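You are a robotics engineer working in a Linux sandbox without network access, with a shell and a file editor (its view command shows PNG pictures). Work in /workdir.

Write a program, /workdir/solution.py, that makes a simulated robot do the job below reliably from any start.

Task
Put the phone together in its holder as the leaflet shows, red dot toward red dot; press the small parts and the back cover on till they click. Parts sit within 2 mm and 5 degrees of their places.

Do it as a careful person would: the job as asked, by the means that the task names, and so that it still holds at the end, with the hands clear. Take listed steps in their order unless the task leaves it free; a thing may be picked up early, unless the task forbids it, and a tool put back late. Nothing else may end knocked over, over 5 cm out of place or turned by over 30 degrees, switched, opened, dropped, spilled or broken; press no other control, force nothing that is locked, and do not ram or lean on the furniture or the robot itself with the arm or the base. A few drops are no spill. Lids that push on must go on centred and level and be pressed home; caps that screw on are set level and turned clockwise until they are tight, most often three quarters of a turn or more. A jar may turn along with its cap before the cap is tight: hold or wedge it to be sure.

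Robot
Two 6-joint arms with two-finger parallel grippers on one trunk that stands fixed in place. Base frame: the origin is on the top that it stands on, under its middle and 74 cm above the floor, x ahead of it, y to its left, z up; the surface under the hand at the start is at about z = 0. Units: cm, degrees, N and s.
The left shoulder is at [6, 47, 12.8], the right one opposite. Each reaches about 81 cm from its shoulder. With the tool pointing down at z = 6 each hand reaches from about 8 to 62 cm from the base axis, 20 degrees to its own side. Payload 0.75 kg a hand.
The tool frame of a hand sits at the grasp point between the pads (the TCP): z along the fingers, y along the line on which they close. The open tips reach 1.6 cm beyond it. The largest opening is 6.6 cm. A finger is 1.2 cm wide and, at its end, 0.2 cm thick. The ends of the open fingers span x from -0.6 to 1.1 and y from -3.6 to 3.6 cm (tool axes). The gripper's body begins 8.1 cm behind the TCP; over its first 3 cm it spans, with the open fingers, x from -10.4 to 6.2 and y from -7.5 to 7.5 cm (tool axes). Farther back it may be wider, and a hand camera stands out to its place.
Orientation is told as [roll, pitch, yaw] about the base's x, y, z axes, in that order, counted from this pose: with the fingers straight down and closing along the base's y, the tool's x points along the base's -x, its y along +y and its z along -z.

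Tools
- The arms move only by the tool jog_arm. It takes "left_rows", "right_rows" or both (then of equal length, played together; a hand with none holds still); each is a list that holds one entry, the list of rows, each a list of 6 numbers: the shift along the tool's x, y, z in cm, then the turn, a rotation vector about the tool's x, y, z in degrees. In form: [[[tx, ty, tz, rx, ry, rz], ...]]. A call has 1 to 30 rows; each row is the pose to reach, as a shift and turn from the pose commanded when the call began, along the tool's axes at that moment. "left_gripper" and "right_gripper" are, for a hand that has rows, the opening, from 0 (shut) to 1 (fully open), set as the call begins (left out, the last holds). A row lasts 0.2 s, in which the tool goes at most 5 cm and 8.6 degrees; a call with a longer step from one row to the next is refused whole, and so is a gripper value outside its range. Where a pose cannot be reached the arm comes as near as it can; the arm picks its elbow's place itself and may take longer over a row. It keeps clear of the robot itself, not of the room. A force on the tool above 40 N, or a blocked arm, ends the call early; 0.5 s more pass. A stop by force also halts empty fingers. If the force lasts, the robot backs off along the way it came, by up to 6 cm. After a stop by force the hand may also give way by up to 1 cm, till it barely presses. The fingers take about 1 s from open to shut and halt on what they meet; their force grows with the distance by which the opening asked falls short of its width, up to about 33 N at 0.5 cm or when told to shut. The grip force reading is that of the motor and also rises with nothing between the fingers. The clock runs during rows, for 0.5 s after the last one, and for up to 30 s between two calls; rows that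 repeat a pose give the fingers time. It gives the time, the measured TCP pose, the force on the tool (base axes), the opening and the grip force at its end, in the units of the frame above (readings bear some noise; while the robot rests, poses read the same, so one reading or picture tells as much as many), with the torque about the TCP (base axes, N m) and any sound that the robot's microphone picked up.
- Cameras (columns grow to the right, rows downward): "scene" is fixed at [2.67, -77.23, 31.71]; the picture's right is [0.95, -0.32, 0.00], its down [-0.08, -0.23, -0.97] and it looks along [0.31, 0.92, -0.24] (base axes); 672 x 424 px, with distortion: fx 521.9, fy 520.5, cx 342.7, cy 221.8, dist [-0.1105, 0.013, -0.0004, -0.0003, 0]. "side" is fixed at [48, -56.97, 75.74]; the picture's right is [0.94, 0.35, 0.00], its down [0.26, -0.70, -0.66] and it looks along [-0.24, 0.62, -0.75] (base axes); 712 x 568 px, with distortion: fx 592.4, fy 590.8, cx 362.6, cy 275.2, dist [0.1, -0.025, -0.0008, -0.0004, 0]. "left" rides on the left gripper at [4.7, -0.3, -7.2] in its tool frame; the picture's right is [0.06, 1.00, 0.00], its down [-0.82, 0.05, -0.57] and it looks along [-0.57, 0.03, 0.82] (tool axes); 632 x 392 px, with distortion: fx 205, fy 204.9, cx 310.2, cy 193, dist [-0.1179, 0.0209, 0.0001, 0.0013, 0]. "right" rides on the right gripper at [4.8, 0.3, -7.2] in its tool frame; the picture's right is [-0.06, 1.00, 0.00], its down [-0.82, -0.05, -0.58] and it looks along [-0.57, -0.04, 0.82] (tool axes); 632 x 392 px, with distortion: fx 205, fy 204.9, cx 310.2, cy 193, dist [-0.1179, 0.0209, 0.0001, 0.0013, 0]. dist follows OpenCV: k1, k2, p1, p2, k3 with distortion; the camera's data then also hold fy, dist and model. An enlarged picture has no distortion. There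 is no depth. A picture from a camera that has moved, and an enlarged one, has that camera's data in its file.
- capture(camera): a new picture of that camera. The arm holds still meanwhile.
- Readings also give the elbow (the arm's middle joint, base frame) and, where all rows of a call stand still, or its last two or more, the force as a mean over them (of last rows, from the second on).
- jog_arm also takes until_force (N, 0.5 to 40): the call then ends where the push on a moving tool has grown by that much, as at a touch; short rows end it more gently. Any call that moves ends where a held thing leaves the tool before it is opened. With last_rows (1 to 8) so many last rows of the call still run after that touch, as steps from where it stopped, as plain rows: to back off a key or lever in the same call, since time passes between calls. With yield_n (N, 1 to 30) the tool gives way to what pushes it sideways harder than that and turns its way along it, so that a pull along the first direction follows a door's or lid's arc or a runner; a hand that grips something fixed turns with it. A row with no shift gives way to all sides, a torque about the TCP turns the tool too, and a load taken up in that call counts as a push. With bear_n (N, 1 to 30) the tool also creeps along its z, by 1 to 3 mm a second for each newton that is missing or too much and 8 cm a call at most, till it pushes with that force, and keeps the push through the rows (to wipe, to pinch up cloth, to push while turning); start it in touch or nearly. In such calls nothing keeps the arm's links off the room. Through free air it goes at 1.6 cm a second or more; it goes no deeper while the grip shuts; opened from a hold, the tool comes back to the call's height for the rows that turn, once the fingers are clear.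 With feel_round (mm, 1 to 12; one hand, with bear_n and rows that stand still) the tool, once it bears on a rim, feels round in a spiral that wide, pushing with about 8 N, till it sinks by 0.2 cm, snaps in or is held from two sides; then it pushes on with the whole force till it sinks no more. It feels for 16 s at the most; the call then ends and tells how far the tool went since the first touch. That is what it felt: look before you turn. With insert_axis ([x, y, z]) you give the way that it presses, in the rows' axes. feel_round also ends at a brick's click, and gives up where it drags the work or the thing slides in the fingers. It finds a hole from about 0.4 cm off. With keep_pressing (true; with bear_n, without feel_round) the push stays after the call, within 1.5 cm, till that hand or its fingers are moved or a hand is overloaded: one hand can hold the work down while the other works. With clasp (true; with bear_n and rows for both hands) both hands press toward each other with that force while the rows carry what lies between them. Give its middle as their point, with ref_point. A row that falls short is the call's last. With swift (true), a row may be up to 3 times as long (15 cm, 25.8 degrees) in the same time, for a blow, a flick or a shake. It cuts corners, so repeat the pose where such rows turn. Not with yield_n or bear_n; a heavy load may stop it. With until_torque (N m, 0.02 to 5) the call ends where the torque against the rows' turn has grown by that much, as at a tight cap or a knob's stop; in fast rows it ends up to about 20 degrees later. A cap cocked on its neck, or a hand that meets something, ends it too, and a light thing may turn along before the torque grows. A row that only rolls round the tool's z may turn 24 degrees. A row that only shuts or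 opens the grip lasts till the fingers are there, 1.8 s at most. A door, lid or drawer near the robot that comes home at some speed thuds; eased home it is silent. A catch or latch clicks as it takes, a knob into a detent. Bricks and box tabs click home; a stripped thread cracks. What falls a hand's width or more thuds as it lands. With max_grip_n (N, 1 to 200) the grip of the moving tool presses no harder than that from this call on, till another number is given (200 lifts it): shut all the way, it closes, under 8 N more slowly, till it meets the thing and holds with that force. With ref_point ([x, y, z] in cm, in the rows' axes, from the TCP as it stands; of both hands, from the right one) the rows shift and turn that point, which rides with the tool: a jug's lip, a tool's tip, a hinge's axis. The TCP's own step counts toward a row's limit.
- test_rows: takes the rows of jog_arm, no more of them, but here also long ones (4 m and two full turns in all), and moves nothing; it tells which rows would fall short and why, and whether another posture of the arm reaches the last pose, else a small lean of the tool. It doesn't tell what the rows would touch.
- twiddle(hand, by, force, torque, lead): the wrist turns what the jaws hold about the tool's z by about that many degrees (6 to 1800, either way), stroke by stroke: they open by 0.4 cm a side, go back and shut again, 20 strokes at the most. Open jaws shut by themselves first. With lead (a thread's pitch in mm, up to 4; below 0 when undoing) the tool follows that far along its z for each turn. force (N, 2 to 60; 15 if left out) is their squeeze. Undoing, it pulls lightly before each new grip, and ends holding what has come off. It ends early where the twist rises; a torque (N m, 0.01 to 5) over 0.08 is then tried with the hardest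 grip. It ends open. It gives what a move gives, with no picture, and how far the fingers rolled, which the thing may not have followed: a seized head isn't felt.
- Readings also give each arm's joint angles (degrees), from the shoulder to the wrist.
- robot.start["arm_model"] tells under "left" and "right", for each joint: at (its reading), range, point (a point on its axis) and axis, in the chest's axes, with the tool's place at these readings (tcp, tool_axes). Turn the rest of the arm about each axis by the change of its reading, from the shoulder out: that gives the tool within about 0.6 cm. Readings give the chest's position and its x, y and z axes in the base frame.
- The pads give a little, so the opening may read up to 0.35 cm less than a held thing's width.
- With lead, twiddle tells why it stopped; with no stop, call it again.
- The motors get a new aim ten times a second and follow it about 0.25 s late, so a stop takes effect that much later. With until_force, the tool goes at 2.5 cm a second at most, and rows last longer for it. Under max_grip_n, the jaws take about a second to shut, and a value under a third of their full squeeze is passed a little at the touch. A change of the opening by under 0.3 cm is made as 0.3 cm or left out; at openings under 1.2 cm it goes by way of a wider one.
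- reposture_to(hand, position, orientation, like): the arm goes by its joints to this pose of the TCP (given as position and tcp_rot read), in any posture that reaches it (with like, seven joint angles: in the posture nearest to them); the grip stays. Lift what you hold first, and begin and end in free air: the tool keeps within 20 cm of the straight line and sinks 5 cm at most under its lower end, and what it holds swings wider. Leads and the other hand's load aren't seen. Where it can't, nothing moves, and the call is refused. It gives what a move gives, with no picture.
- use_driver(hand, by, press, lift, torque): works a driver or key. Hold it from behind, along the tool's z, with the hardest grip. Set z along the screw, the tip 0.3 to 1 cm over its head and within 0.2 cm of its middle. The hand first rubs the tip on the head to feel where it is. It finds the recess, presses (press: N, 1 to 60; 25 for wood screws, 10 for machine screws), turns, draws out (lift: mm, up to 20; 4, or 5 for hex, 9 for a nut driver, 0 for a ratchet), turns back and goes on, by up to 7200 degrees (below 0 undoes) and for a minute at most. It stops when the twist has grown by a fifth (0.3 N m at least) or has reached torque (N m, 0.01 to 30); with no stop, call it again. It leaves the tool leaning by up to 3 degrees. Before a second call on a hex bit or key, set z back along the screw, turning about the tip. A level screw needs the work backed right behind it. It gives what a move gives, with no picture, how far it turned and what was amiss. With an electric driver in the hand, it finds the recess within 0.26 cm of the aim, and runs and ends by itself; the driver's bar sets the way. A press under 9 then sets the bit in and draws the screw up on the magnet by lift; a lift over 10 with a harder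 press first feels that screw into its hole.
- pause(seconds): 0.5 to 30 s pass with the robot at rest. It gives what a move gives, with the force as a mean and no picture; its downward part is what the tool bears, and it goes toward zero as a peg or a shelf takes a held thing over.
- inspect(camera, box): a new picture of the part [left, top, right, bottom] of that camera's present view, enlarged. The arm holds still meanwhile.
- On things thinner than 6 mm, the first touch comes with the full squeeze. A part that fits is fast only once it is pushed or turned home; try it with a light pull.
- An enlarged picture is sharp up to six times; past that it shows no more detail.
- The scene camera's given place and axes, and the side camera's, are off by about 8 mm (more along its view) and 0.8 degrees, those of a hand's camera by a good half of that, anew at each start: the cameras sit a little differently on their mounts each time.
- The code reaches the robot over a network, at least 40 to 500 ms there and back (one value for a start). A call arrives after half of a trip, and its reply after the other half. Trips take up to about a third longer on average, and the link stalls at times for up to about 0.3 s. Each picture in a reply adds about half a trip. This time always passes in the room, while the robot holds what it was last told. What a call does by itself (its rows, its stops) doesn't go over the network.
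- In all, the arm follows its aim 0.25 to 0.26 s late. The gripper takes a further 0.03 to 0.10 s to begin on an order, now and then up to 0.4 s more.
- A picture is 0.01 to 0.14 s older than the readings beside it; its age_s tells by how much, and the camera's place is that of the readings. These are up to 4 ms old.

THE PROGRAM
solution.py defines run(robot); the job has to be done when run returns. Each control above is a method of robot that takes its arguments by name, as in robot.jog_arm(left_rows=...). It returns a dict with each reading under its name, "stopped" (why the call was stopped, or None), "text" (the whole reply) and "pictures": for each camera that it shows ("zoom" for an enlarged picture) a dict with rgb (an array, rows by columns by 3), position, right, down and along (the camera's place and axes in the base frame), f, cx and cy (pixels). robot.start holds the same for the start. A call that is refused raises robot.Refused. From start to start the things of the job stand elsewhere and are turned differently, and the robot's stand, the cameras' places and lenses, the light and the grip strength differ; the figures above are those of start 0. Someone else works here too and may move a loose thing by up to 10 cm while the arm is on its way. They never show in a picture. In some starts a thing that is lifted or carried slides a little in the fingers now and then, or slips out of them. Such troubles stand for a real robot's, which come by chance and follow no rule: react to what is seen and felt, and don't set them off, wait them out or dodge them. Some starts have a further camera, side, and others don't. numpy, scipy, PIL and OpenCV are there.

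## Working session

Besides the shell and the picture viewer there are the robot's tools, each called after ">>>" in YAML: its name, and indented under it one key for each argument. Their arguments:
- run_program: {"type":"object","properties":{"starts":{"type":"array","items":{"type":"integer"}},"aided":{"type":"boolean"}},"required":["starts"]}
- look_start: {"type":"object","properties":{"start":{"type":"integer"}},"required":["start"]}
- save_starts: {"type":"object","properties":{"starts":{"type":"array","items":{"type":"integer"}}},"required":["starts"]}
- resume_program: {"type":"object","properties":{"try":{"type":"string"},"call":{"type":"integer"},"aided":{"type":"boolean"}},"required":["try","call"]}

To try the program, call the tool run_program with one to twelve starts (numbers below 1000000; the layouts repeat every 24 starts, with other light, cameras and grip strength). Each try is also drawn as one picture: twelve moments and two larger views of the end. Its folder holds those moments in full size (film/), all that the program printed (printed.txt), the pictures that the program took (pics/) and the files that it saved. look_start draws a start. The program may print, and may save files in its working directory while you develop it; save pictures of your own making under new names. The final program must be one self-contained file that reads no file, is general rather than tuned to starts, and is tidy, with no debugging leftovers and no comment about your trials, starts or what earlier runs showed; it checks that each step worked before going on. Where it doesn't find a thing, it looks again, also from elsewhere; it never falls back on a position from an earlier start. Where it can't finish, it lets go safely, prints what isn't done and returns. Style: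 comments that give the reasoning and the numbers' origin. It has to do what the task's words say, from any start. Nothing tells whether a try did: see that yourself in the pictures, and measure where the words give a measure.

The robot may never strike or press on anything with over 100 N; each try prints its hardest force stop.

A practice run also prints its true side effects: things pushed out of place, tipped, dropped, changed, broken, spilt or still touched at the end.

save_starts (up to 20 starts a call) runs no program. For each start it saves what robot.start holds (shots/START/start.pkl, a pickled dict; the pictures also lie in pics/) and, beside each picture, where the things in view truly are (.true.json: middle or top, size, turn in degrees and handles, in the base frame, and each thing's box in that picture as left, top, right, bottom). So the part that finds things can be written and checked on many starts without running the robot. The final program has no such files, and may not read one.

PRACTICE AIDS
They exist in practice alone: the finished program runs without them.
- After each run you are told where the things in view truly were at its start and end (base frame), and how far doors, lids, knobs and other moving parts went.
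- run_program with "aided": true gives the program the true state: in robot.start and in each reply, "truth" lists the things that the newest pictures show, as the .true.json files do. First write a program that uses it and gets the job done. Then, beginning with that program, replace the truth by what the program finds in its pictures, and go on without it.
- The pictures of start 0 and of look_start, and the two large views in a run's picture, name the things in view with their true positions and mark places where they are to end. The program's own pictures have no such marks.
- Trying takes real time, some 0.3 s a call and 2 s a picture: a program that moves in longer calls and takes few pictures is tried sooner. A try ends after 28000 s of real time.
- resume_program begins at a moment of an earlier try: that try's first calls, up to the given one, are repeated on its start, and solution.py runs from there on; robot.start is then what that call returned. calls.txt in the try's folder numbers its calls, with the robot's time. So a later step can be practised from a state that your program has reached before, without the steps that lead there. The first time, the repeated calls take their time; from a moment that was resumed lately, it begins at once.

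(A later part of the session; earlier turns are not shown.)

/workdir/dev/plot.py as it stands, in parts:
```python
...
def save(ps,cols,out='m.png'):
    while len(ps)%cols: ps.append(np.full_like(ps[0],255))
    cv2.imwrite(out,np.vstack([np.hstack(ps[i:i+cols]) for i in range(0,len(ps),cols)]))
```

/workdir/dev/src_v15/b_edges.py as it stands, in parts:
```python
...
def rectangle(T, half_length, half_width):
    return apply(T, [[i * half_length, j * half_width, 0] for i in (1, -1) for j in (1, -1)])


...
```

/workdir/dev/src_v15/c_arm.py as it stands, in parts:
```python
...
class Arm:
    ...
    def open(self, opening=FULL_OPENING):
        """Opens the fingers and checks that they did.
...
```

>>> run_program:
  starts: [151,152,153,154,155,156,157,158,159,160,161,162]
  aided: false

```text
start 151: the program ran to its end; ended at 1570 s after 957 calls; force stops 0; side effects: none; picture: runs/129_start151/film.png
truly, at the start (base frame, cm): phone frame middle [19.1, 27.2, 1.8], turned -102.0 degrees; main board middle [30.3, 31.5, 1.5], turned -102.0 degrees; charging board middle [37.3, -15.1, 1.6], turned -88.0 degrees; phone battery middle [27.9, -34.9, 1.6], turned -88.0 degrees; large camera middle [28.6, 24.1, 1.6], turned -102.0 degrees; small camera middle [27.5, 18.6, 1.6], turned -102.0 degrees; loudspeaker middle [35.1, -20.6, 1.6], turned -88.0 degrees; vibration motor middle [39.9, -20.4, 1.6], turned -88.0 degrees; board shield middle [40.3, -31.0, 1.4], turned -88.0 degrees; connector strip middle [35.5, -31.2, 1.3], turned -88.0 degrees; back cover middle [27.4, -21.1, 1.5], turned -88.0 degrees; blue parts board middle [33.1, -26.1, 0.7], turned -88.0 degrees; blue parts board middle [24.2, 26.0, 0.7], turned -102.0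 degrees; leaflet middle [56.5, -11.6, 13.3], turned -87.0 degrees
truly, at the end (base frame, cm): phone frame middle [28.9, -1.5, 2.4], turned -90.0 degrees; main board middle [28.9, -6.1, 2.4], turned -90.0 degrees; charging board middle [28.9, 4.2, 2.4], turned -90.0 degrees; phone battery middle [28.8, -0.4, 2.5], turned -90.0 degrees; large camera middle [30.7, -5.1, 2.6], turned -90.0 degrees; small camera middle [30.7, -7.0, 2.6], turned -90.0 degrees; loudspeaker middle [27.4, 4.1, 2.5], turned -90.0 degrees; vibration motor middle [30.5, 4.1, 2.5], turned -90.0 degrees; board shield middle [27.3, -5.8, 2.5], turned -90.0 degrees; connector strip middle [29.1, -0.4, 2.6], turned -89.0 degrees; back cover middle [28.9, -1.5, 2.9], turned -90.0 degrees; blue parts board middle [33.0, -26.1, 0.7], turned -88.0 degrees; blue parts board middle [24.1, 26.1, 0.7], turned -102.0 degrees; leaflet middle [56.5, -11.6, 13.3], turned -87.0 degrees
The frame is in its place.
The main board is in its place.
The charging board is in its place.
The large camera is in its place.
The small camera is in its place.
The shield is in its place.
The vibration motor is in its place.
The loudspeaker is in its place.
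The battery is in its place.
The connector strip is in its place.
The back cover is in its place.

start 152: the program ran to its end; ended at 1324 s after 964 calls; force stops 0; side effects: none; picture: runs/129_start152/film.png
truly, at the start (base frame, cm): phone frame middle [21.3, 27.7, 1.8], turned -115.0 degrees; main board middle [33.1, 29.5, 1.5], turned -115.0 degrees; charging board middle [32.0, -14.5, 1.6], turned -79.0 degrees; phone battery middle [25.6, -35.5, 1.6], turned -79.0 degrees; large camera middle [29.9, 22.6, 1.6], turned -115.0 degrees; small camera middle [27.6, 17.5, 1.6], turned -115.0 degrees; loudspeaker middle [30.7, -20.3, 1.6], turned -79.0 degrees; vibration motor middle [35.4, -19.4, 1.6], turned -79.0 degrees; board shield middle [37.4, -29.8, 1.4], turned -79.0 degrees; connector strip middle [32.7, -30.7, 1.3], turned -79.0 degrees; back cover middle [23.1, -21.9, 1.5], turned -79.0 degrees; leaflet middle [55.5, 7.1, 13.3], turned -88.0 degrees; blue parts board middle [29.5, -26.0, 0.7], turned -79.0 degrees; blue parts board middle [26.0, 25.5, 0.7], turned -115.0 degrees
truly, at the end (base frame, cm): phone frame middle [23.9, -1.5, 2.4], turned -90.0 degrees; main board middle [23.8, -6.1, 2.4], turned -90.0 degrees; charging board middle [23.8, 4.1, 2.4], turned -90.0 degrees; phone battery middle [23.8, -0.5, 2.5], turned -90.0 degrees; large camera middle [25.7, -5.1, 2.6], turned -89.0 degrees; small camera middle [25.7, -7.0, 2.6], turned -90.0 degrees; loudspeaker middle [22.4, 4.0, 2.5], turned -90.0 degrees; vibration motor middle [25.4, 4.0, 2.5], turned -90.0 degrees; board shield middle [22.2, -5.8, 2.5], turned -90.0 degrees; connector strip middle [24.1, -0.5, 2.6], turned -90.0 degrees; back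 cover middle [23.9, -1.5, 2.9], turned -90.0 degrees; blue parts board middle [29.4, -26.1, 0.7], turned -79.0 degrees; blue parts board middle [26.0, 25.5, 0.7], turned -115.0 degrees; leaflet middle [55.5, 7.1, 13.3], turned -88.0 degrees
The frame is in its place.
The main board is in its place.
The charging board is in its place.
The large camera is in its place.
The small camera is in its place.
The shield is in its place.
The vibration motor is in its place.
The loudspeaker is in its place.
The battery is in its place.
The connector strip is in its place.
The back cover is in its place.

start 153: the program ran to its end; ended at 1682 s after 1106 calls; force stops 0; side effects: none; picture: runs/129_start153/film.png
truly, at the start (base frame, cm): phone frame middle [22.9, 30.5, 1.8], turned -114.0 degrees; main board middle [34.7, 32.5, 1.5], turned -114.0 degrees; charging board middle [31.8, -12.9, 1.6], turned -82.0 degrees; phone battery middle [24.5, -33.6, 1.6], turned -82.0 degrees; large camera middle [31.6, 25.6, 1.6], turned -114.0 degrees; small camera middle [29.3, 20.4, 1.6], turned -114.0 degrees; loudspeaker middle [30.2, -18.6, 1.6], turned -82.0 degrees; vibration motor middle [34.9, -17.9, 1.6], turned -82.0 degrees; board shield middle [36.5, -28.4, 1.4], turned -82.0 degrees; connector strip middle [31.7, -29.1, 1.3], turned -82.0 degrees; back cover middle [22.5, -20.0, 1.5], turned -82.0 degrees; blue parts board middle [28.8, -24.3, 0.7], turned -82.0 degrees; leaflet middle [54.5, -2.1, 13.3], turned -85.0 degrees; blue parts board middle [27.6, 28.4, 0.7], turned -114.0 degrees
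truly, at the end (base frame, cm): phone frame middle [23.9, 3.5, 2.4], turned -90.0 degrees; main board middle [23.8, -1.2, 2.4], turned -90.0 degrees; charging board middle [23.8, 9.1, 2.4], turned -90.0 degrees; phone battery middle [23.8, 4.5, 2.5], turned -90.0 degrees; large camera middle [25.7, -0.2, 2.6], turned -90.0 degrees; small camera middle [25.7, -2.1, 2.6], turned -89.0 degrees; loudspeaker middle [22.4, 9.1, 2.5], turned -90.0 degrees; vibration motor middle [25.4, 9.1, 2.5], turned -89.0 degrees; board shield middle [22.2, -0.8, 2.5], turned -90.0 degrees; connector strip middle [24.1, 4.5, 2.6], turned -90.0 degrees; back cover middle [23.9, 3.5, 2.9], turned -90.0 degrees; blue parts board middle [27.6, 28.4, 0.7], turned -114.0 degrees; blue parts board middle [28.6, -24.3, 0.7], turned -82.0 degrees; leaflet middle [54.5, -2.1, 13.3], turned -85.0 degrees
The frame is in its place.
The main board is in its place.
The charging board is in its place.
The large camera is in its place.
The small camera is in its place.
The shield is in its place.
The vibration motor is in its place.
The loudspeaker is in its place.
The battery is in its place.
Trying again, since the connector strip was not caught squarely.
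The connector strip is in its place.
The back cover is in its place.

start 154: the program ran to its end; ended at 1524 s after 1192 calls; force stops 0; side effects: none; picture: runs/129_start154/film.png
truly, at the start (base frame, cm): phone frame middle [20.4, 29.7, 1.8], turned -72.0 degrees; main board middle [27.8, 39.1, 1.5], turned -72.0 degrees; charging board middle [22.3, -11.3, 1.6], turned -91.0 degrees; phone battery middle [11.7, -30.5, 1.6], turned -91.0 degrees; large camera middle [30.2, 31.9, 1.6], turned -72.0 degrees; small camera middle [32.0, 26.5, 1.6], turned -72.0 degrees; loudspeaker middle [19.8, -16.6, 1.6], turned -91.0 degrees; vibration motor middle [24.6, -16.7, 1.6], turned -91.0 degrees; board shield middle [24.3, -27.3, 1.4], turned -91.0 degrees; connector strip middle [19.5, -27.2, 1.3], turned -91.0 degrees; back cover middle [12.0, -16.7, 1.5], turned -91.0 degrees; leaflet middle [44.4, -5.1, 13.3], turned -92.0 degrees; blue parts board middle [17.4, -22.0, 0.7], turned -91.0 degrees; blue parts board middle [25.3, 31.3, 0.7], turned -72.0 degrees
truly, at the end (base frame, cm): phone frame middle [23.9, 3.5, 2.4], turned -90.0 degrees; main board middle [23.9, -1.2, 2.4], turned -90.0 degrees; charging board middle [23.9, 9.1, 2.4], turned -90.0 degrees; phone battery middle [23.9, 4.5, 2.5], turned -90.0 degrees; large camera middle [25.7, -0.2, 2.6], turned -90.0 degrees; small camera middle [25.7, -2.1, 2.6], turned -90.0 degrees; loudspeaker middle [22.5, 9.0, 2.5], turned -90.0 degrees; vibration motor middle [25.5, 9.0, 2.5], turned -90.0 degrees; board shield middle [22.3, -0.8, 2.5], turned -90.0 degrees; connector strip middle [24.2, 4.5, 2.6], turned -89.0 degrees; back cover middle [23.9, 3.5, 2.9],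 turned -90.0 degrees; blue parts board middle [25.3, 31.3, 0.7], turned -72.0 degrees; blue parts board middle [17.4, -22.0, 0.7], turned -91.0 degrees; leaflet middle [44.4, -5.1, 13.3], turned -92.0 degrees
The frame is in its place.
The main board is in its place.
The charging board is in its place.
The large camera is in its place.
The small camera is in its place.
The shield is in its place.
The vibration motor is in its place.
The loudspeaker is in its place.
The battery is in its place.
The connector strip is in its place.
The back cover is in its place.

start 155: the program ran to its end; ended at 1392 s after 1056 calls; force stops 0; side effects: none; picture: runs/129_start155/film.png
truly, at the start (base frame, cm): phone frame middle [27.3, 24.3, 1.8], turned -81.0 degrees; main board middle [36.1, 32.5, 1.5], turned -81.0 degrees; charging board middle [34.2, -18.4, 1.6], turned -76.0 degrees; phone battery middle [28.9, -39.6, 1.6], turned -76.0 degrees; large camera middle [37.3, 25.0, 1.6], turned -81.0 degrees; small camera middle [38.2, 19.4, 1.6], turned -81.0 degrees; loudspeaker middle [33.2, -24.2, 1.6], turned -76.0 degrees; vibration motor middle [37.8, -23.0, 1.6], turned -76.0 degrees; board shield middle [40.3, -33.3, 1.4], turned -76.0 degrees; connector strip middle [35.7, -34.5, 1.3], turned -76.0 degrees; back cover middle [25.6, -26.2, 1.5], turned -76.0 degrees; blue parts board middle [32.3, -29.9, 0.7], turned -76.0 degrees; leaflet middle [58.2, 0.8, 13.3], turned -95.0 degrees; blue parts board middle [32.5, 25.2, 0.7], turned -81.0 degrees
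truly, at the end (base frame, cm): phone frame middle [28.9, -1.5, 2.4], turned -90.0 degrees; main board middle [28.8, -6.1, 2.4], turned -90.0 degrees; charging board middle [28.8, 4.1, 2.4], turned -90.0 degrees; phone battery middle [28.8, -0.5, 2.5], turned -90.0 degrees; large camera middle [30.7, -5.2, 2.6], turned -90.0 degrees; small camera middle [30.7, -7.1, 2.6], turned -90.0 degrees; loudspeaker middle [27.4, 4.1, 2.5], turned -90.0 degrees; vibration motor middle [30.4, 4.0, 2.5], turned -91.0 degrees; board shield middle [27.2, -5.8, 2.5], turned -90.0 degrees; connector strip middle [29.1, -0.5, 2.6], turned -90.0 degrees; back cover middle [28.9, -1.5, 2.9], turned -90.0 degrees; blue parts board middle [32.2, -30.0, 0.7], turned -76.0 degrees; blue parts board middle [32.4, 25.2, 0.7], turned -81.0 degrees; leaflet middle [58.2, 0.8, 13.3], turned -95.0 degrees
The frame is in its place.
The main board is in its place.
The charging board is in its place.
The large camera is in its place.
The small camera is in its place.
The shield is in its place.
The vibration motor is in its place.
The loudspeaker is in its place.
The battery is in its place.
The connector strip is in its place.
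The back cover is in its place.

start 156: the program ran to its end; ended at 1434 s after 1118 calls; force stops 0; side effects: none; picture: runs/129_start156/film.png
truly, at the start (base frame, cm): phone frame middle [22.5, 29.8, 1.8], turned -83.0 degrees; main board middle [31.7, 37.5, 1.5], turned -83.0 degrees; charging board middle [33.5, -6.2, 1.6], turned -75.0 degrees; phone battery middle [28.6, -27.5, 1.6], turned -75.0 degrees; large camera middle [32.6, 30.0, 1.6], turned -83.0 degrees; small camera middle [33.3, 24.4, 1.6], turned -83.0 degrees; loudspeaker middle [32.6, -12.0, 1.6], turned -75.0 degrees; vibration motor middle [37.2, -10.8, 1.6], turned -75.0 degrees; board shield middle [39.9, -21.1, 1.4], turned -75.0 degrees; connector strip middle [35.3, -22.3, 1.3], turned -75.0 degrees; back cover middle [25.1, -14.2, 1.5], turned -75.0 degrees; blue parts board middle [31.8, -17.8, 0.7], turned -75.0 degrees; blue parts board middle [27.7, 30.4, 0.7], turned -83.0 degrees; leaflet middle [60.5, 17.1, 13.3], turned -88.0 degrees
truly, at the end (base frame, cm): phone frame middle [28.9, 8.5, 2.4], turned -90.0 degrees; main board middle [28.9, 3.8, 2.4], turned -90.0 degrees; charging board middle [28.9, 14.1, 2.4], turned -90.0 degrees; phone battery middle [28.8, 9.5, 2.5], turned -90.0 degrees; large camera middle [30.7, 4.8, 2.6], turned -91.0 degrees; small camera middle [30.7, 2.9, 2.6], turned -90.0 degrees; loudspeaker middle [27.4, 14.0, 2.5], turned -92.0 degrees; vibration motor middle [30.5, 14.0, 2.5], turned -90.0 degrees; board shield middle [27.3, 4.2, 2.5], turned -89.0 degrees; connector strip middle [29.2, 9.5, 2.6], turned -90.0 degrees; back cover middle [28.9, 8.5, 2.9], turned -90.0 degrees; blue parts board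 middle [27.7, 30.4, 0.7], turned -83.0 degrees; blue parts board middle [31.6, -17.8, 0.7], turned -75.0 degrees; leaflet middle [60.5, 17.1, 13.3], turned -88.0 degrees
The frame is in its place.
The main board is in its place.
The charging board is in its place.
The large camera is in its place.
The small camera is in its place.
The shield is in its place.
The vibration motor is in its place.
The loudspeaker is in its place.
The battery is in its place.
The connector strip is in its place.
The back cover is in its place.

start 157: the program ran to its end; ended at 1316 s after 1015 calls; force stops 0; side effects: none; picture: runs/129_start157/film.png
truly, at the start (base frame, cm): phone frame middle [17.3, 24.8, 1.8], turned -107.0 degrees; main board middle [28.8, 28.2, 1.5], turned -107.0 degrees; charging board middle [32.5, -17.7, 1.6], turned -85.0 degrees; phone battery middle [24.2, -38.0, 1.6], turned -85.0 degrees; large camera middle [26.6, 21.0, 1.6], turned -107.0 degrees; small camera middle [25.0, 15.6, 1.6], turned -107.0 degrees; loudspeaker middle [30.7, -23.3, 1.6], turned -85.0 degrees; vibration motor middle [35.4, -22.9, 1.6], turned -85.0 degrees; board shield middle [36.4, -33.4, 1.4], turned -85.0 degrees; connector strip middle [31.7, -33.9, 1.3], turned -85.0 degrees; back cover middle [22.9, -24.3, 1.5], turned -85.0 degrees; blue parts board middle [29.0, -28.9, 0.7], turned -85.0 degrees; leaflet middle [56.2, 9.7, 13.3], turned -90.0 degrees; blue parts board middle [22.3, 23.3, 0.7], turned -107.0 degrees
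truly, at the end (base frame, cm): phone frame middle [23.9, -1.5, 2.4], turned -90.0 degrees; main board middle [23.8, -6.1, 2.4], turned -90.0 degrees; charging board middle [23.9, 4.2, 2.4], turned -90.0 degrees; phone battery middle [23.9, -0.4, 2.5], turned -90.0 degrees; large camera middle [25.7, -5.1, 2.6], turned -90.0 degrees; small camera middle [25.7, -7.0, 2.6], turned -90.0 degrees; loudspeaker middle [22.4, 4.1, 2.5], turned -89.0 degrees; vibration motor middle [25.5, 4.1, 2.5], turned -90.0 degrees; board shield middle [22.2, -5.7, 2.5], turned -90.0 degrees; connector strip middle [24.1, -0.4, 2.6], turned -90.0 degrees; back cover middle [23.9, -1.5, 2.9], turned -90.0 degrees; blue parts board middle [28.9, -28.9, 0.7], turned -85.0 degrees; blue parts board middle [22.2, 23.3, 0.7], turned -107.0 degrees; leaflet middle [56.2, 9.7, 13.3], turned -90.0 degrees
The frame is in its place.
The main board is in its place.
The charging board is in its place.
The large camera is in its place.
The small camera is in its place.
The shield is in its place.
The vibration motor is in its place.
The loudspeaker is in its place.
The battery is in its place.
The connector strip is in its place.
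The back cover is in its place.

start 158: the program ran to its end; ended at 1545 s after 1069 calls; force stops 0; side effects: none; picture: runs/129_start158/film.png
truly, at the start (base frame, cm): phone frame middle [22.6, 20.3, 1.8], turned -65.0 degrees; main board middle [28.8, 30.5, 1.5], turned -65.0 degrees; charging board middle [36.7, -17.7, 1.6], turned -81.0 degrees; phone battery middle [29.8, -38.5, 1.6], turned -81.0 degrees; large camera middle [32.0, 23.7, 1.6], turned -65.0 degrees; small camera middle [34.4, 18.6, 1.6], turned -65.0 degrees; loudspeaker middle [35.2, -23.4, 1.6], turned -81.0 degrees; vibration motor middle [39.9, -22.6, 1.6], turned -81.0 degrees; board shield middle [41.7, -33.1, 1.4], turned -81.0 degrees; connector strip middle [36.9, -33.9, 1.3], turned -81.0 degrees; back cover middle [27.5, -24.9, 1.5], turned -81.0 degrees; blue parts board middle [33.9, -29.1, 0.7], turned -81.0 degrees; blue parts board middle [27.3, 22.5, 0.7], turned -65.0 degrees; leaflet middle [59.3, -2.2, 13.3], turned -95.0 degrees
truly, at the end (base frame, cm): phone frame middle [28.9, -1.5, 2.4], turned -90.0 degrees; main board middle [28.9, -6.1, 2.4], turned -89.0 degrees; charging board middle [28.9, 4.1, 2.4], turned -90.0 degrees; phone battery middle [28.9, -0.5, 2.5], turned -90.0 degrees; large camera middle [30.7, -5.1, 2.6], turned -89.0 degrees; small camera middle [30.7, -7.0, 2.6], turned -89.0 degrees; loudspeaker middle [27.4, 4.0, 2.5], turned -90.0 degrees; vibration motor middle [30.5, 4.1, 2.5], turned -88.0 degrees; board shield middle [27.3, -5.8, 2.5], turned -90.0 degrees; connector strip middle [29.1, -0.4, 2.6], turned -89.0 degrees; back cover middle [28.9, -1.5, 2.9], turned -90.0 degrees; blue parts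 board middle [33.9, -29.1, 0.7], turned -81.0 degrees; blue parts board middle [27.3, 22.5, 0.7], turned -64.0 degrees; leaflet middle [59.3, -2.2, 13.3], turned -95.0 degrees
The frame is in its place.
The main board is in its place.
The charging board is in its place.
The large camera is in its place.
The small camera is in its place.
The shield is in its place.
The vibration motor is in its place.
The loudspeaker is in its place.
The battery is in its place.
Trying again, since the connector strip was not caught squarely.
The connector strip is in its place.
The back cover is in its place.

start 159: the program ran to its end; ended at 1458 s after 1003 calls; force stops 0; side effects: none; picture: runs/129_start159/film.png
truly, at the start (base frame, cm): phone frame middle [28.9, 20.9, 1.8], turned -84.0 degrees; main board middle [38.2, 28.5, 1.5], turned -84.0 degrees; charging board middle [32.4, -16.9, 1.6], turned -73.0 degrees; phone battery middle [28.1, -38.4, 1.6], turned -73.0 degrees; large camera middle [39.0, 20.9, 1.6], turned -84.0 degrees; small camera middle [39.6, 15.3, 1.6], turned -84.0 degrees; loudspeaker middle [31.6, -22.7, 1.6], turned -73.0 degrees; vibration motor middle [36.2, -21.4, 1.6], turned -73.0 degrees; board shield middle [39.2, -31.5, 1.4], turned -73.0 degrees; connector strip middle [34.6, -32.9, 1.3], turned -74.0 degrees; back cover middle [24.2, -25.2, 1.5], turned -73.0 degrees; blue parts board middle [34.1, 21.4, 0.7], turned -84.0 degrees; leaflet middle [60.9, 5.2, 13.3], turned -86.0 degrees; blue parts board middle [31.0, -28.5, 0.7], turned -73.0 degrees
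truly, at the end (base frame, cm): phone frame middle [28.9, -1.5, 2.4], turned -90.0 degrees; main board middle [28.9, -6.1, 2.4], turned -90.0 degrees; charging board middle [28.9, 4.1, 2.4], turned -90.0 degrees; phone battery middle [28.8, -0.5, 2.5], turned -90.0 degrees; large camera middle [30.7, -5.2, 2.6], turned -90.0 degrees; small camera middle [30.7, -7.1, 2.6], turned -90.0 degrees; loudspeaker middle [27.4, 4.1, 2.5], turned -90.0 degrees; vibration motor middle [30.5, 4.1, 2.5], turned -90.0 degrees; board shield middle [27.3, -5.8, 2.5], turned -90.0 degrees; connector strip middle [29.1, -0.5, 2.6], turned -90.0 degrees; back cover middle [28.9, -1.5, 2.9], turned -90.0 degrees; blue parts board middle [30.9, -28.6, 0.7], turned -74.0 degrees; blue parts board middle [34.1, 21.4, 0.7], turned -84.0 degrees; leaflet middle [60.9, 5.2, 13.3], turned -86.0 degrees
The frame is in its place.
The main board is in its place.
The charging board is in its place.
The large camera is in its place.
The small camera is in its place.
The shield is in its place.
The vibration motor is in its place.
The loudspeaker is in its place.
The battery is in its place.
The connector strip is in its place.
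The back cover is in its place.

start 160: the program ran to its end; ended at 1449 s after 1129 calls; force stops 0; side effects: none; picture: runs/129_start160/film.png
truly, at the start (base frame, cm): phone frame middle [23.3, 36.1, 1.8], turned -93.0 degrees; main board middle [33.6, 42.2, 1.5], turned -93.0 degrees; charging board middle [31.7, -9.5, 1.6], turned -103.0 degrees; phone battery middle [17.4, -26.1, 1.6], turned -103.0 degrees; large camera middle [33.3, 34.6, 1.6], turned -93.0 degrees; small camera middle [33.0, 29.0, 1.6], turned -93.0 degrees; loudspeaker middle [28.1, -14.2, 1.6], turned -103.0 degrees; vibration motor middle [32.8, -15.3, 1.6], turned -103.0 degrees; board shield middle [30.4, -25.6, 1.4], turned -103.0 degrees; connector strip middle [25.8, -24.5, 1.3], turned -103.0 degrees; back cover middle [20.5, -12.7, 1.5], turned -103.0 degrees; blue parts board middle [24.8, -19.0, 0.7], turned -103.0 degrees; leaflet middle [54.3, 15.3, 13.3], turned -84.0 degrees; blue parts board middle [28.5, 35.8, 0.7], turned -93.0 degrees
truly, at the end (base frame, cm): phone frame middle [23.9, 8.5, 2.4], turned -90.0 degrees; main board middle [23.9, 3.8, 2.4], turned -90.0 degrees; charging board middle [23.8, 14.1, 2.4], turned -90.0 degrees; phone battery middle [23.9, 9.5, 2.5], turned -90.0 degrees; large camera middle [25.7, 4.8, 2.6], turned -90.0 degrees; small camera middle [25.7, 2.9, 2.6], turned -90.0 degrees; loudspeaker middle [22.4, 14.0, 2.5], turned -89.0 degrees; vibration motor middle [25.4, 14.0, 2.5], turned -89.0 degrees; board shield middle [22.3, 4.2, 2.5], turned -91.0 degrees; connector strip middle [24.2, 9.5, 2.6], turned -89.0 degrees; back cover middle [23.9, 8.5, 2.9], turned -90.0 degrees; blue parts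 board middle [28.5, 35.8, 0.7], turned -93.0 degrees; blue parts board middle [24.7, -19.0, 0.7], turned -103.0 degrees; leaflet middle [54.3, 15.3, 13.3], turned -84.0 degrees
The frame is in its place.
The main board is in its place.
The charging board is in its place.
The large camera is in its place.
The small camera is in its place.
The shield is in its place.
The vibration motor is in its place.
The loudspeaker is in its place.
The battery is in its place.
The connector strip is in its place.
The back cover is in its place.

start 161: the program ran to its end; ended at 1596 s after 1130 calls; force stops 0; side effects: none; picture: runs/129_start161/film.png
truly, at the start (base frame, cm): phone frame middle [19.3, 23.0, 1.8], turned -110.0 degrees; main board middle [30.9, 25.9, 1.5], turned -110.0 degrees; charging board middle [29.7, -14.7, 1.6], turned -99.0 degrees; phone battery middle [16.6, -32.2, 1.6], turned -99.0 degrees; large camera middle [28.4, 18.7, 1.6], turned -110.0 degrees; small camera middle [26.5, 13.4, 1.6], turned -110.0 degrees; loudspeaker middle [26.5, -19.7, 1.6], turned -99.0 degrees; vibration motor middle [31.2, -20.4, 1.6], turned -99.0 degrees; board shield middle [29.5, -30.9, 1.4], turned -99.0 degrees; connector strip middle [24.8, -30.1, 1.3], turned -99.0 degrees; back cover middle [18.7, -18.6, 1.5], turned -99.0 degrees; leaflet middle [51.4, -0.7, 13.3], turned -84.0 degrees; blue parts board middle [24.2, 21.3, 0.7], turned -110.0 degrees; blue parts board middle [23.4, -24.6, 0.7], turned -99.0 degrees
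truly, at the end (base frame, cm): phone frame middle [28.9, -1.5, 2.4], turned -90.0 degrees; main board middle [28.8, -6.2, 2.4], turned -90.0 degrees; charging board middle [28.8, 4.1, 2.4], turned -90.0 degrees; phone battery middle [28.8, -0.5, 2.5], turned -90.0 degrees; large camera middle [30.7, -5.2, 2.6], turned -91.0 degrees; small camera middle [30.7, -7.1, 2.6], turned -89.0 degrees; loudspeaker middle [27.4, 4.0, 2.5], turned -90.0 degrees; vibration motor middle [30.4, 4.0, 2.5], turned -90.0 degrees; board shield middle [27.2, -5.8, 2.5], turned -90.0 degrees; connector strip middle [29.1, -0.5, 2.6], turned -90.0 degrees; back cover middle [28.9, -1.5, 2.9], turned -90.0 degrees; blue parts board middle [23.4, -24.6, 0.7], turned -99.0 degrees; blue parts board middle [24.1, 21.3, 0.7], turned -110.0 degrees; leaflet middle [51.4, -0.7, 13.3], turned -84.0 degrees
The frame is in its place.
The main board is in its place.
The charging board is in its place.
The large camera is in its place.
The small camera is in its place.
The shield is in its place.
The vibration motor is in its place.
The loudspeaker is in its place.
The battery is in its place.
The connector strip is in its place.
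The back cover is in its place.

start 162: the program ran to its end; ended at 2457 s after 1460 calls; force stops 0; side effects: none; picture: runs/129_start162/film.png
truly, at the start (base frame, cm): phone frame middle [24.0, 37.6, 1.8], turned -124.0 degrees; main board middle [36.0, 37.5, 1.5], turned -124.0 degrees; charging board middle [31.4, -8.2, 1.6], turned -108.0 degrees; phone battery middle [15.7, -23.5, 1.6], turned -108.0 degrees; large camera middle [31.7, 31.2, 1.6], turned -124.0 degrees; small camera middle [28.6, 26.6, 1.6], turned -124.0 degrees; loudspeaker middle [27.5, -12.6, 1.6], turned -108.0 degrees; vibration motor middle [32.0, -14.1, 1.6], turned -108.0 degrees; board shield middle [28.7, -24.2, 1.4], turned -108.0 degrees; connector strip middle [24.2, -22.7, 1.3], turned -108.0 degrees; back cover middle [20.0, -10.4, 1.5], turned -108.0 degrees; leaflet middle [56.1, 9.9, 13.3], turned -88.0 degrees; blue parts board middle [23.7, -17.1, 0.7], turned -108.0 degrees; blue parts board middle [28.3, 34.7, 0.7], turned -124.0 degrees
truly, at the end (base frame, cm): phone frame middle [28.9, 8.5, 2.4], turned -90.0 degrees; main board middle [28.8, 3.8, 2.4], turned -90.0 degrees; charging board middle [28.8, 14.1, 2.4], turned -90.0 degrees; phone battery middle [28.8, 9.5, 2.5], turned -90.0 degrees; large camera middle [30.7, 4.8, 2.6], turned -90.0 degrees; small camera middle [30.7, 2.9, 2.6], turned -92.0 degrees; loudspeaker middle [27.4, 14.0, 2.5], turned -88.0 degrees; vibration motor middle [30.4, 14.0, 2.5], turned -89.0 degrees; board shield middle [27.2, 4.2, 2.5], turned -90.0 degrees; connector strip middle [29.1, 9.5, 2.6], turned -90.0 degrees; back cover middle [28.9, 8.5, 2.9], turned -90.0 degrees; blue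 parts board middle [28.3, 34.8, 0.7], turned -124.0 degrees; blue parts board middle [23.7, -17.0, 0.7], turned -108.0 degrees; leaflet middle [56.1, 9.9, 13.3], turned -88.0 degrees
The frame is in its place.
The main board is in its place.
The charging board is in its place.
The large camera is in its place.
The small camera is in its place.
The shield is in its place.
The vibration motor is in its place.
Trying again, since the loudspeaker is not seen in its place.
The loudspeaker is in its place.
The battery is in its place.
The connector strip is in its place.
The back cover is in its place.
```

```bash
cd /workdir/runs/129_start162; ls; ls pics | wc -l; grep -n -i -E "snap|click|thud|pop|left the|slip" calls.txt | head -40; head -5 calls.txt; ls pics | sed -n '1,6p'
```

```text
calls.txt
film
film.png
pics
printed.txt
solution.py
350
1 1.7 s reposture_to
2 3.2 s jog_arm
3 4.6 s pause
4 5.0 s inspect
5 5.7 s inspect
000_left.json
000_left.png
000_right.json
000_right.png
000_scene.json
000_scene.png
```

View /workdir/runs/129_start162/film.png

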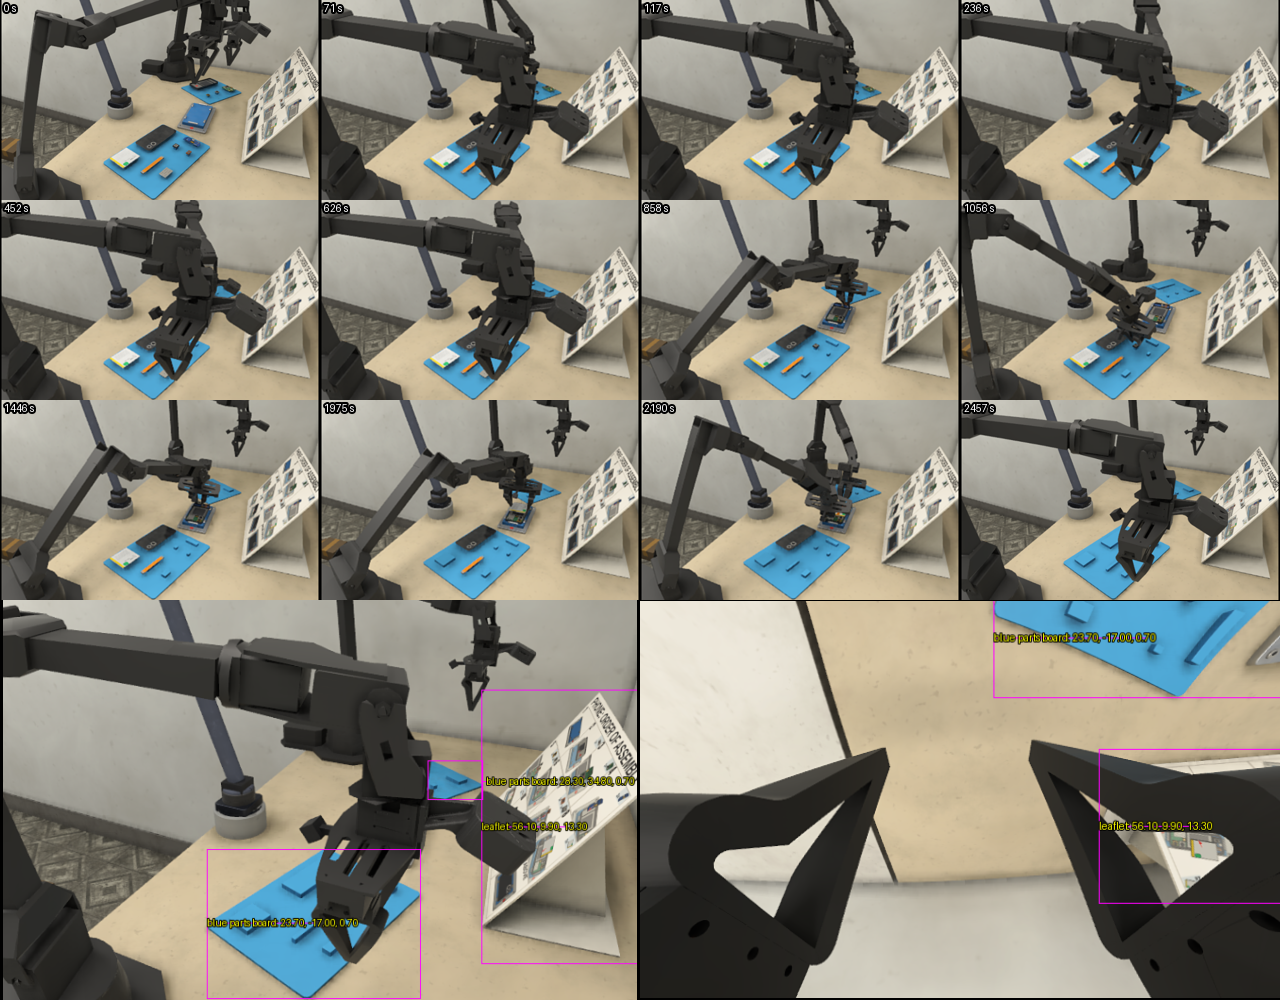

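```bash
cd /workdir/runs/129_start162; ls pics/*.png | sed -n '1,200p' | xargs -n1 basename | tr '\n' ' '; echo; cat pics/$(ls pics | grep zoom | grep json | sed -n 100p); echo; grep inspect calls.txt | awk '{printf "%d:%s(%s) ", NR,$1,$2}'
```

```text
000_left.png 000_right.png 000_scene.png 000_side.png 004_zoom.png 006_zoom.png 012_zoom.png 013_zoom.png 018_zoom.png 022_zoom.png 027_zoom.png 031_zoom.png 038_zoom.png 042_zoom.png 048_zoom.png 052_zoom.png 059_zoom.png 077_zoom.png 099_zoom.png 1001_zoom.png 1007_zoom.png 1008_zoom.png 1012_zoom.png 1015_zoom.png 1021_zoom.png 103_zoom.png 1047_zoom.png 1050_zoom.png 1054_zoom.png 1055_zoom.png 1058_zoom.png 1064_zoom.png 1085_zoom.png 1096_zoom.png 109_zoom.png 1117_zoom.png 1123_zoom.png 1129_zoom.png 112_zoom.png 1160_zoom.png 116_zoom.png 1175_zoom.png 1203_zoom.png 1208_zoom.png 1211_zoom.png 1217_zoom.png 1231_zoom.png 1234_zoom.png 1239_zoom.png 1240_zoom.png 1243_zoom.png 1247_zoom.png 125_zoom.png 1275_zoom.png 1280_zoom.png 1285_zoom.png 1288_zoom.png 1292_zoom.png 1301_zoom.png 1304_zoom.png 1309_zoom.png 1310_zoom.png 1313_zoom.png 1319_zoom.png 1328_zoom.png 1333_zoom.png 1337_zoom.png 1340_zoom.png 1363_zoom.png 1366_zoom.png 1394_zoom.png 1397_zoom.png 1402_zoom.png 1405_zoom.png 1410_zoom.png 1413_zoom.png 1418_zoom.png 1433_zoom.png 1445_zoom.png 1448_zoom.png 1453_zoom.png 1456_zoom.png 1460_zoom.png 1499_zoom.png 1504_zoom.png 1533_zoom.png 170_zoom.png 175_zoom.png 179_zoom.png 182_zoom.png 193_zoom.png 196_zoom.png 202_zoom.png 203_zoom.png 206_zoom.png 210_zoom.png 222_zoom.png 227_zoom.png 234_zoom.png 237_zoom.png 245_zoom.png 258_zoom.png 261_zoom.png 266_zoom.png 267_zoom.png 270_zoom.png 275_zoom.png 280_zoom.png 285_zoom.png 292_zoom.png 295_zoom.png 301_zoom.png 311_zoom.png 314_zoom.png 319_zoom.png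 320_zoom.png 323_zoom.png 328_zoom.png 337_zoom.png 340_zoom.png 345_zoom.png 370_zoom.png 376_zoom.png 379_zoom.png 384_zoom.png 393_zoom.png 396_zoom.png 402_zoom.png 403_zoom.png 406_zoom.png 409_zoom.png 440_zoom.png 450_zoom.png 455_zoom.png 475_zoom.png 481_zoom.png 484_zoom.png 489_zoom.png 499_zoom.png 502_zoom.png 507_zoom.png 508_zoom.png 511_zoom.png 514_zoom.png 526_zoom.png 531_zoom.png 557_zoom.png 563_zoom.png 566_zoom.png 572_zoom.png 581_zoom.png 584_zoom.png 589_zoom.png 590_zoom.png 593_zoom.png 598_zoom.png 659_zoom.png 668_zoom.png 673_zoom.png 700_zoom.png 705_zoom.png 708_zoom.png 715_zoom.png 729_zoom.png 732_zoom.png 737_zoom.png 738_zoom.png 741_zoom.png 747_zoom.png 798_zoom.png 806_zoom.png 846_zoom.png 934_zoom.png 939_zoom.png 972_zoom.png 
{"position": [28.74, 6.87, 11.43], "right": [-0.9999, -0.0108, -0.0042], "down": [-0.0088, 0.4842, 0.8749], "along": [-0.0074, 0.8749, -0.4843], "f": 172.3, "cx": 313.3, "cy": 192.1, "age_s": 0.03}
1:4(5.0) 2:5(5.7) 3:10(13.2) 4:11(13.8) 5:15(20.7) 6:18(25.8) 7:22(34.1) 8:25(39.2) 9:30(49.9) 10:33(54.0) 11:38(62.4) 12:41(66.2) 13:47(72.7) 14:61(99.4) 15:79(122.8) 16:82(127.1) 17:87(135.3) 18:90(139.2) 19:93(142.4) 20:101(156.8) 21:137(254.0) 22:142(262.4) 23:145(266.5) 24:148(269.8) 25:158(281.7) 26:161(286.0) 27:166(294.9) 28:167(295.5) 29:170(299.7) 30:174(304.1) 31:185(316.4) 32:190(323.7) 33:196(337.1) 34:199(341.0) 35:206(348.6) 36:218(363.2) 37:221(367.5) 38:226(375.4) 39:227(376.1) 40:230(379.8) 41:234(384.1) 42:239(392.5) 43:244(399.8) 44:250(411.7) 45:253(415.6) 46:259(422.2) 47:268(433.4) 48:271(437.7) 49:276(445.6) 50:277(446.3) 51:280(450.2) 52:284(454.6) 53:293(464.4) 54:296(467.5) 55:301(475.3) 56:324(524.4) 57:329(534.2) 58:332(538.2) 59:337(543.5) 60:346(554.4) 61:349(558.7) 62:354(566.7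) 63:355(567.4) 64:358(571.3) 65:361(574.5) 66:391(619.0) 67:400(628.9) 68:405(636.8) 69:424(675.8) 70:430(687.6) 71:433(691.6) 72:437(695.9) 73:447(708.1) 74:450(712.5) 75:455(720.6) 76:456(721.3) 77:459(725.2) 78:462(728.4) 79:473(748.8) 80:478(756.6) 81:503(808.2) 82:508(817.4) 83:511(821.3) 84:517(827.8) 85:526(838.8) 86:529(843.2) 87:534(851.3) 88:535(852.0) 89:538(855.8) 90:542(860.0) 91:601(959.1) 92:610(969.0) 93:615(977.0) 94:641(1037.8) 95:646(1045.9) 96:649(1049.8) 97:655(1056.3) 98:669(1073.0) 99:672(1077.3) 100:677(1085.3) 101:678(1086.3) 102:681(1090.1) 103:687(1096.8) 104:736(1195.9) 105:744(1212.8) 106:783(1298.3) 107:868(1454.9) 108:873(1462.9) 109:905(1523.8) 110:934(1575.7) 111:940(1585.8) 112:941(1586.7) 113:945(1592.2) 114:948(1596.0) 115:954(1602.5) 116:979(1664.8) 117:982(1669.3) 118:986(1674.3) 119:987(1675.0) 120:990(1679.2) 121:996(1685.9) 122:1016(1711.0) 123:1027(1728.9) 124:1048(1766.4) 125:1054(1773.0) 126:1059(1780.9) 127:1090(1841.0) 128:1105(1870.1) 129:1132(1915.6) 130:1137(1924.6) 131:1140(1928.6) 132:1146(1935.2) 133:1160(1951.7) 134:1163(1956.0) 135:1168(1964.5) 136:1169(1965.2) 137:1172(1968.7) 138:1176(1973.2) 139:1203(2014.4) 140:1208(2021.6) 141:1213(2030.0) 142:1216(2034.0) 143:1220(2038.3) 144:1229(2049.4) 145:1232(2053.8) 146:1237(2062.3) 147:1238(2063.0) 148:1241(2066.7) 149:1247(2073.3) 150:1255(2084.9) 151:1260(2092.9) 152:1264(2098.5) 153:1267(2103.4) 154:1290(2169.8) 155:1293(2174.8) 156:1320(2236.9) 157:1323(2240.8) 158:1328(2247.2) 159:1331(2251.3) 160:1336(2259.4) 161:1339(2263.3) 162:1344(2268.8) 163:1358(2312.0) 164:1370(2328.7) 165:1373(2333.0) 166:1378(2340.6) 167:1381(2344.4) 168:1385(2348.8) 169:1424(2397.7) 170:1429(2404.6) 171:1457(2449.1) 
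```

```bash
cd /workdir/runs/129_start162/pics; python3 - <<'E'
from PIL import Image, ImageDraw
import json
names=[741,747,798,806,846,934,939,972,1001,1007,1008,1012,1015,1021,1047,1050,1054,1058,1085,1096,1117,1123,1129,1160,1175,1203,1208,1211]
W,H=316,196
im=Image.new('RGB',(W*4,H*7))
for i,n in enumerate(names):
    p=Image.open(f'{n}_zoom.png').convert('RGB').resize((W,H)); d=ImageDraw.Draw(p); d.rectangle([0,0,34,12],fill='black'); d.text((2,0),str(n),fill='yellow')
    im.paste(p,((i%4)*W,(i//4)*H))
im.save('/workdir/dev/m162.png')
E
```

```text
(no output)
```

View /workdir/dev/m162.png

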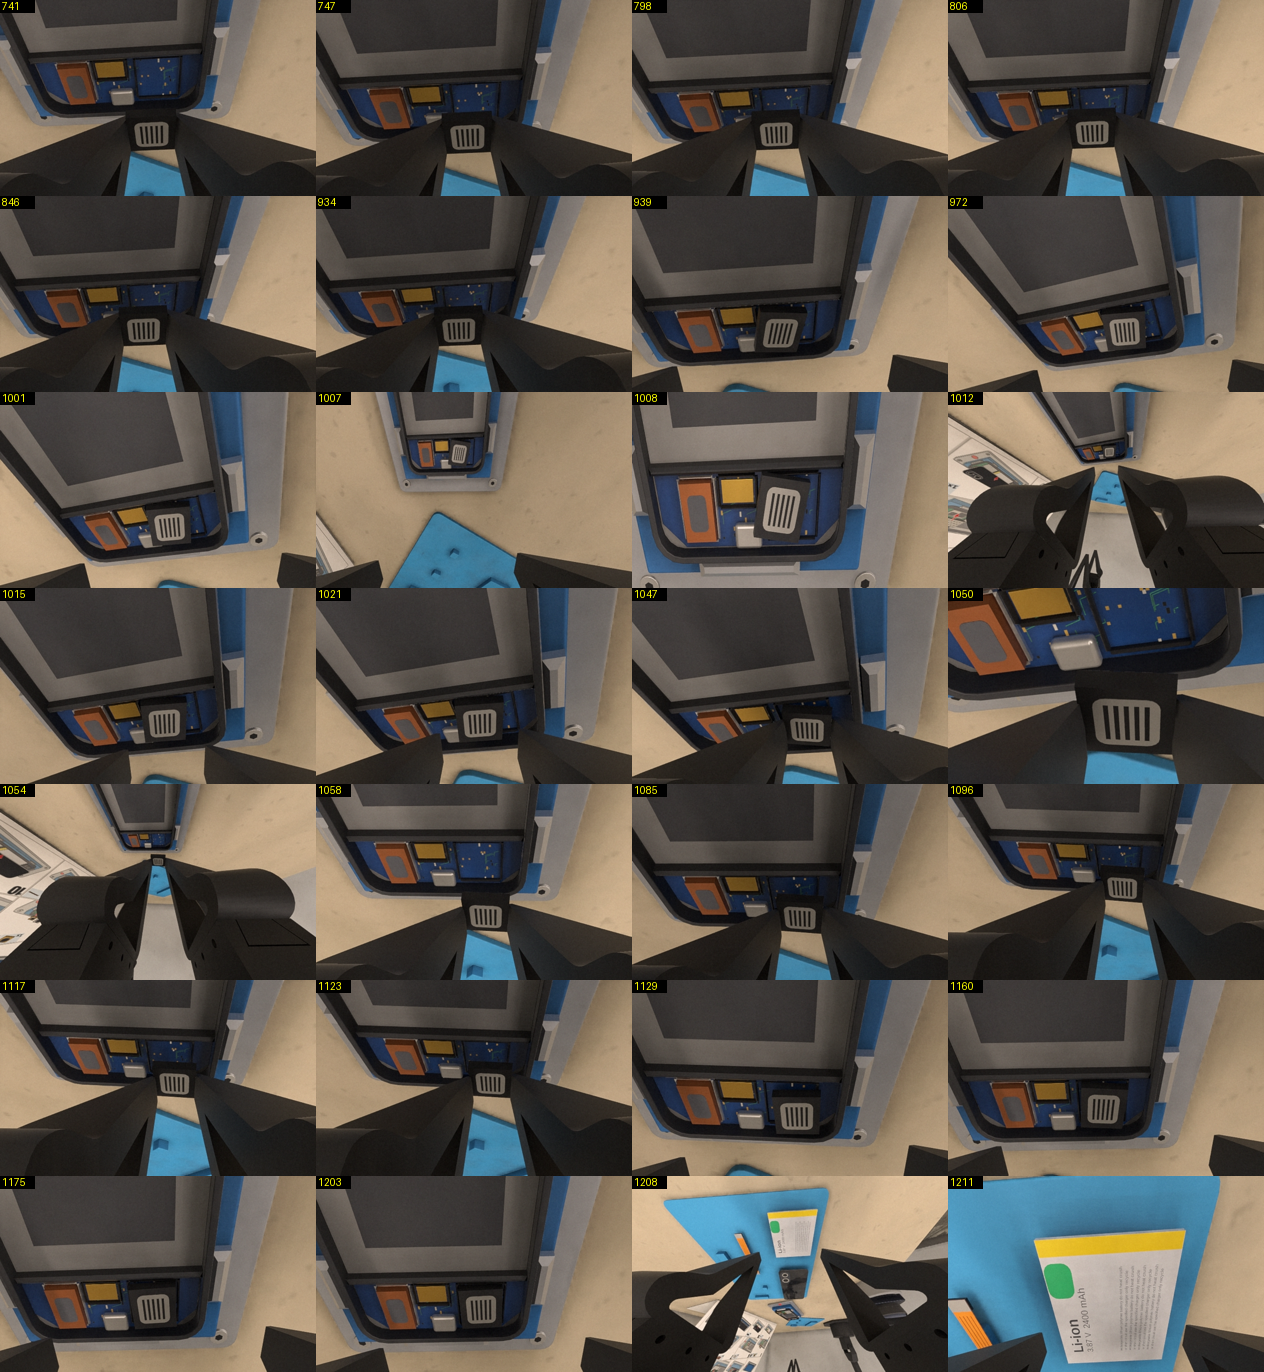

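```bash
cd /workdir; cmp solution.py runs/129_start162/solution.py && cmp solution.py runs/127_start139/solution.py && echo same; grep -n -E "\bopen\(['\"]|pickle|truth|\.json|np\.load|imread|imwrite" solution.py; grep -h "Trying again\|Giving up" runs/127_start*/printed.txt runs/129_start*/printed.txt | sort | uniq -c; grep -l "Trying again" runs/127_start*/printed.txt runs/129_start*/printed.txt | wc -l
```

```text
same
      7 Trying again, since the connector strip was not caught squarely.
      1 Trying again, since the loudspeaker is not seen in its place.
      1 Trying again, since the vibration motor was not caught squarely.
9
```

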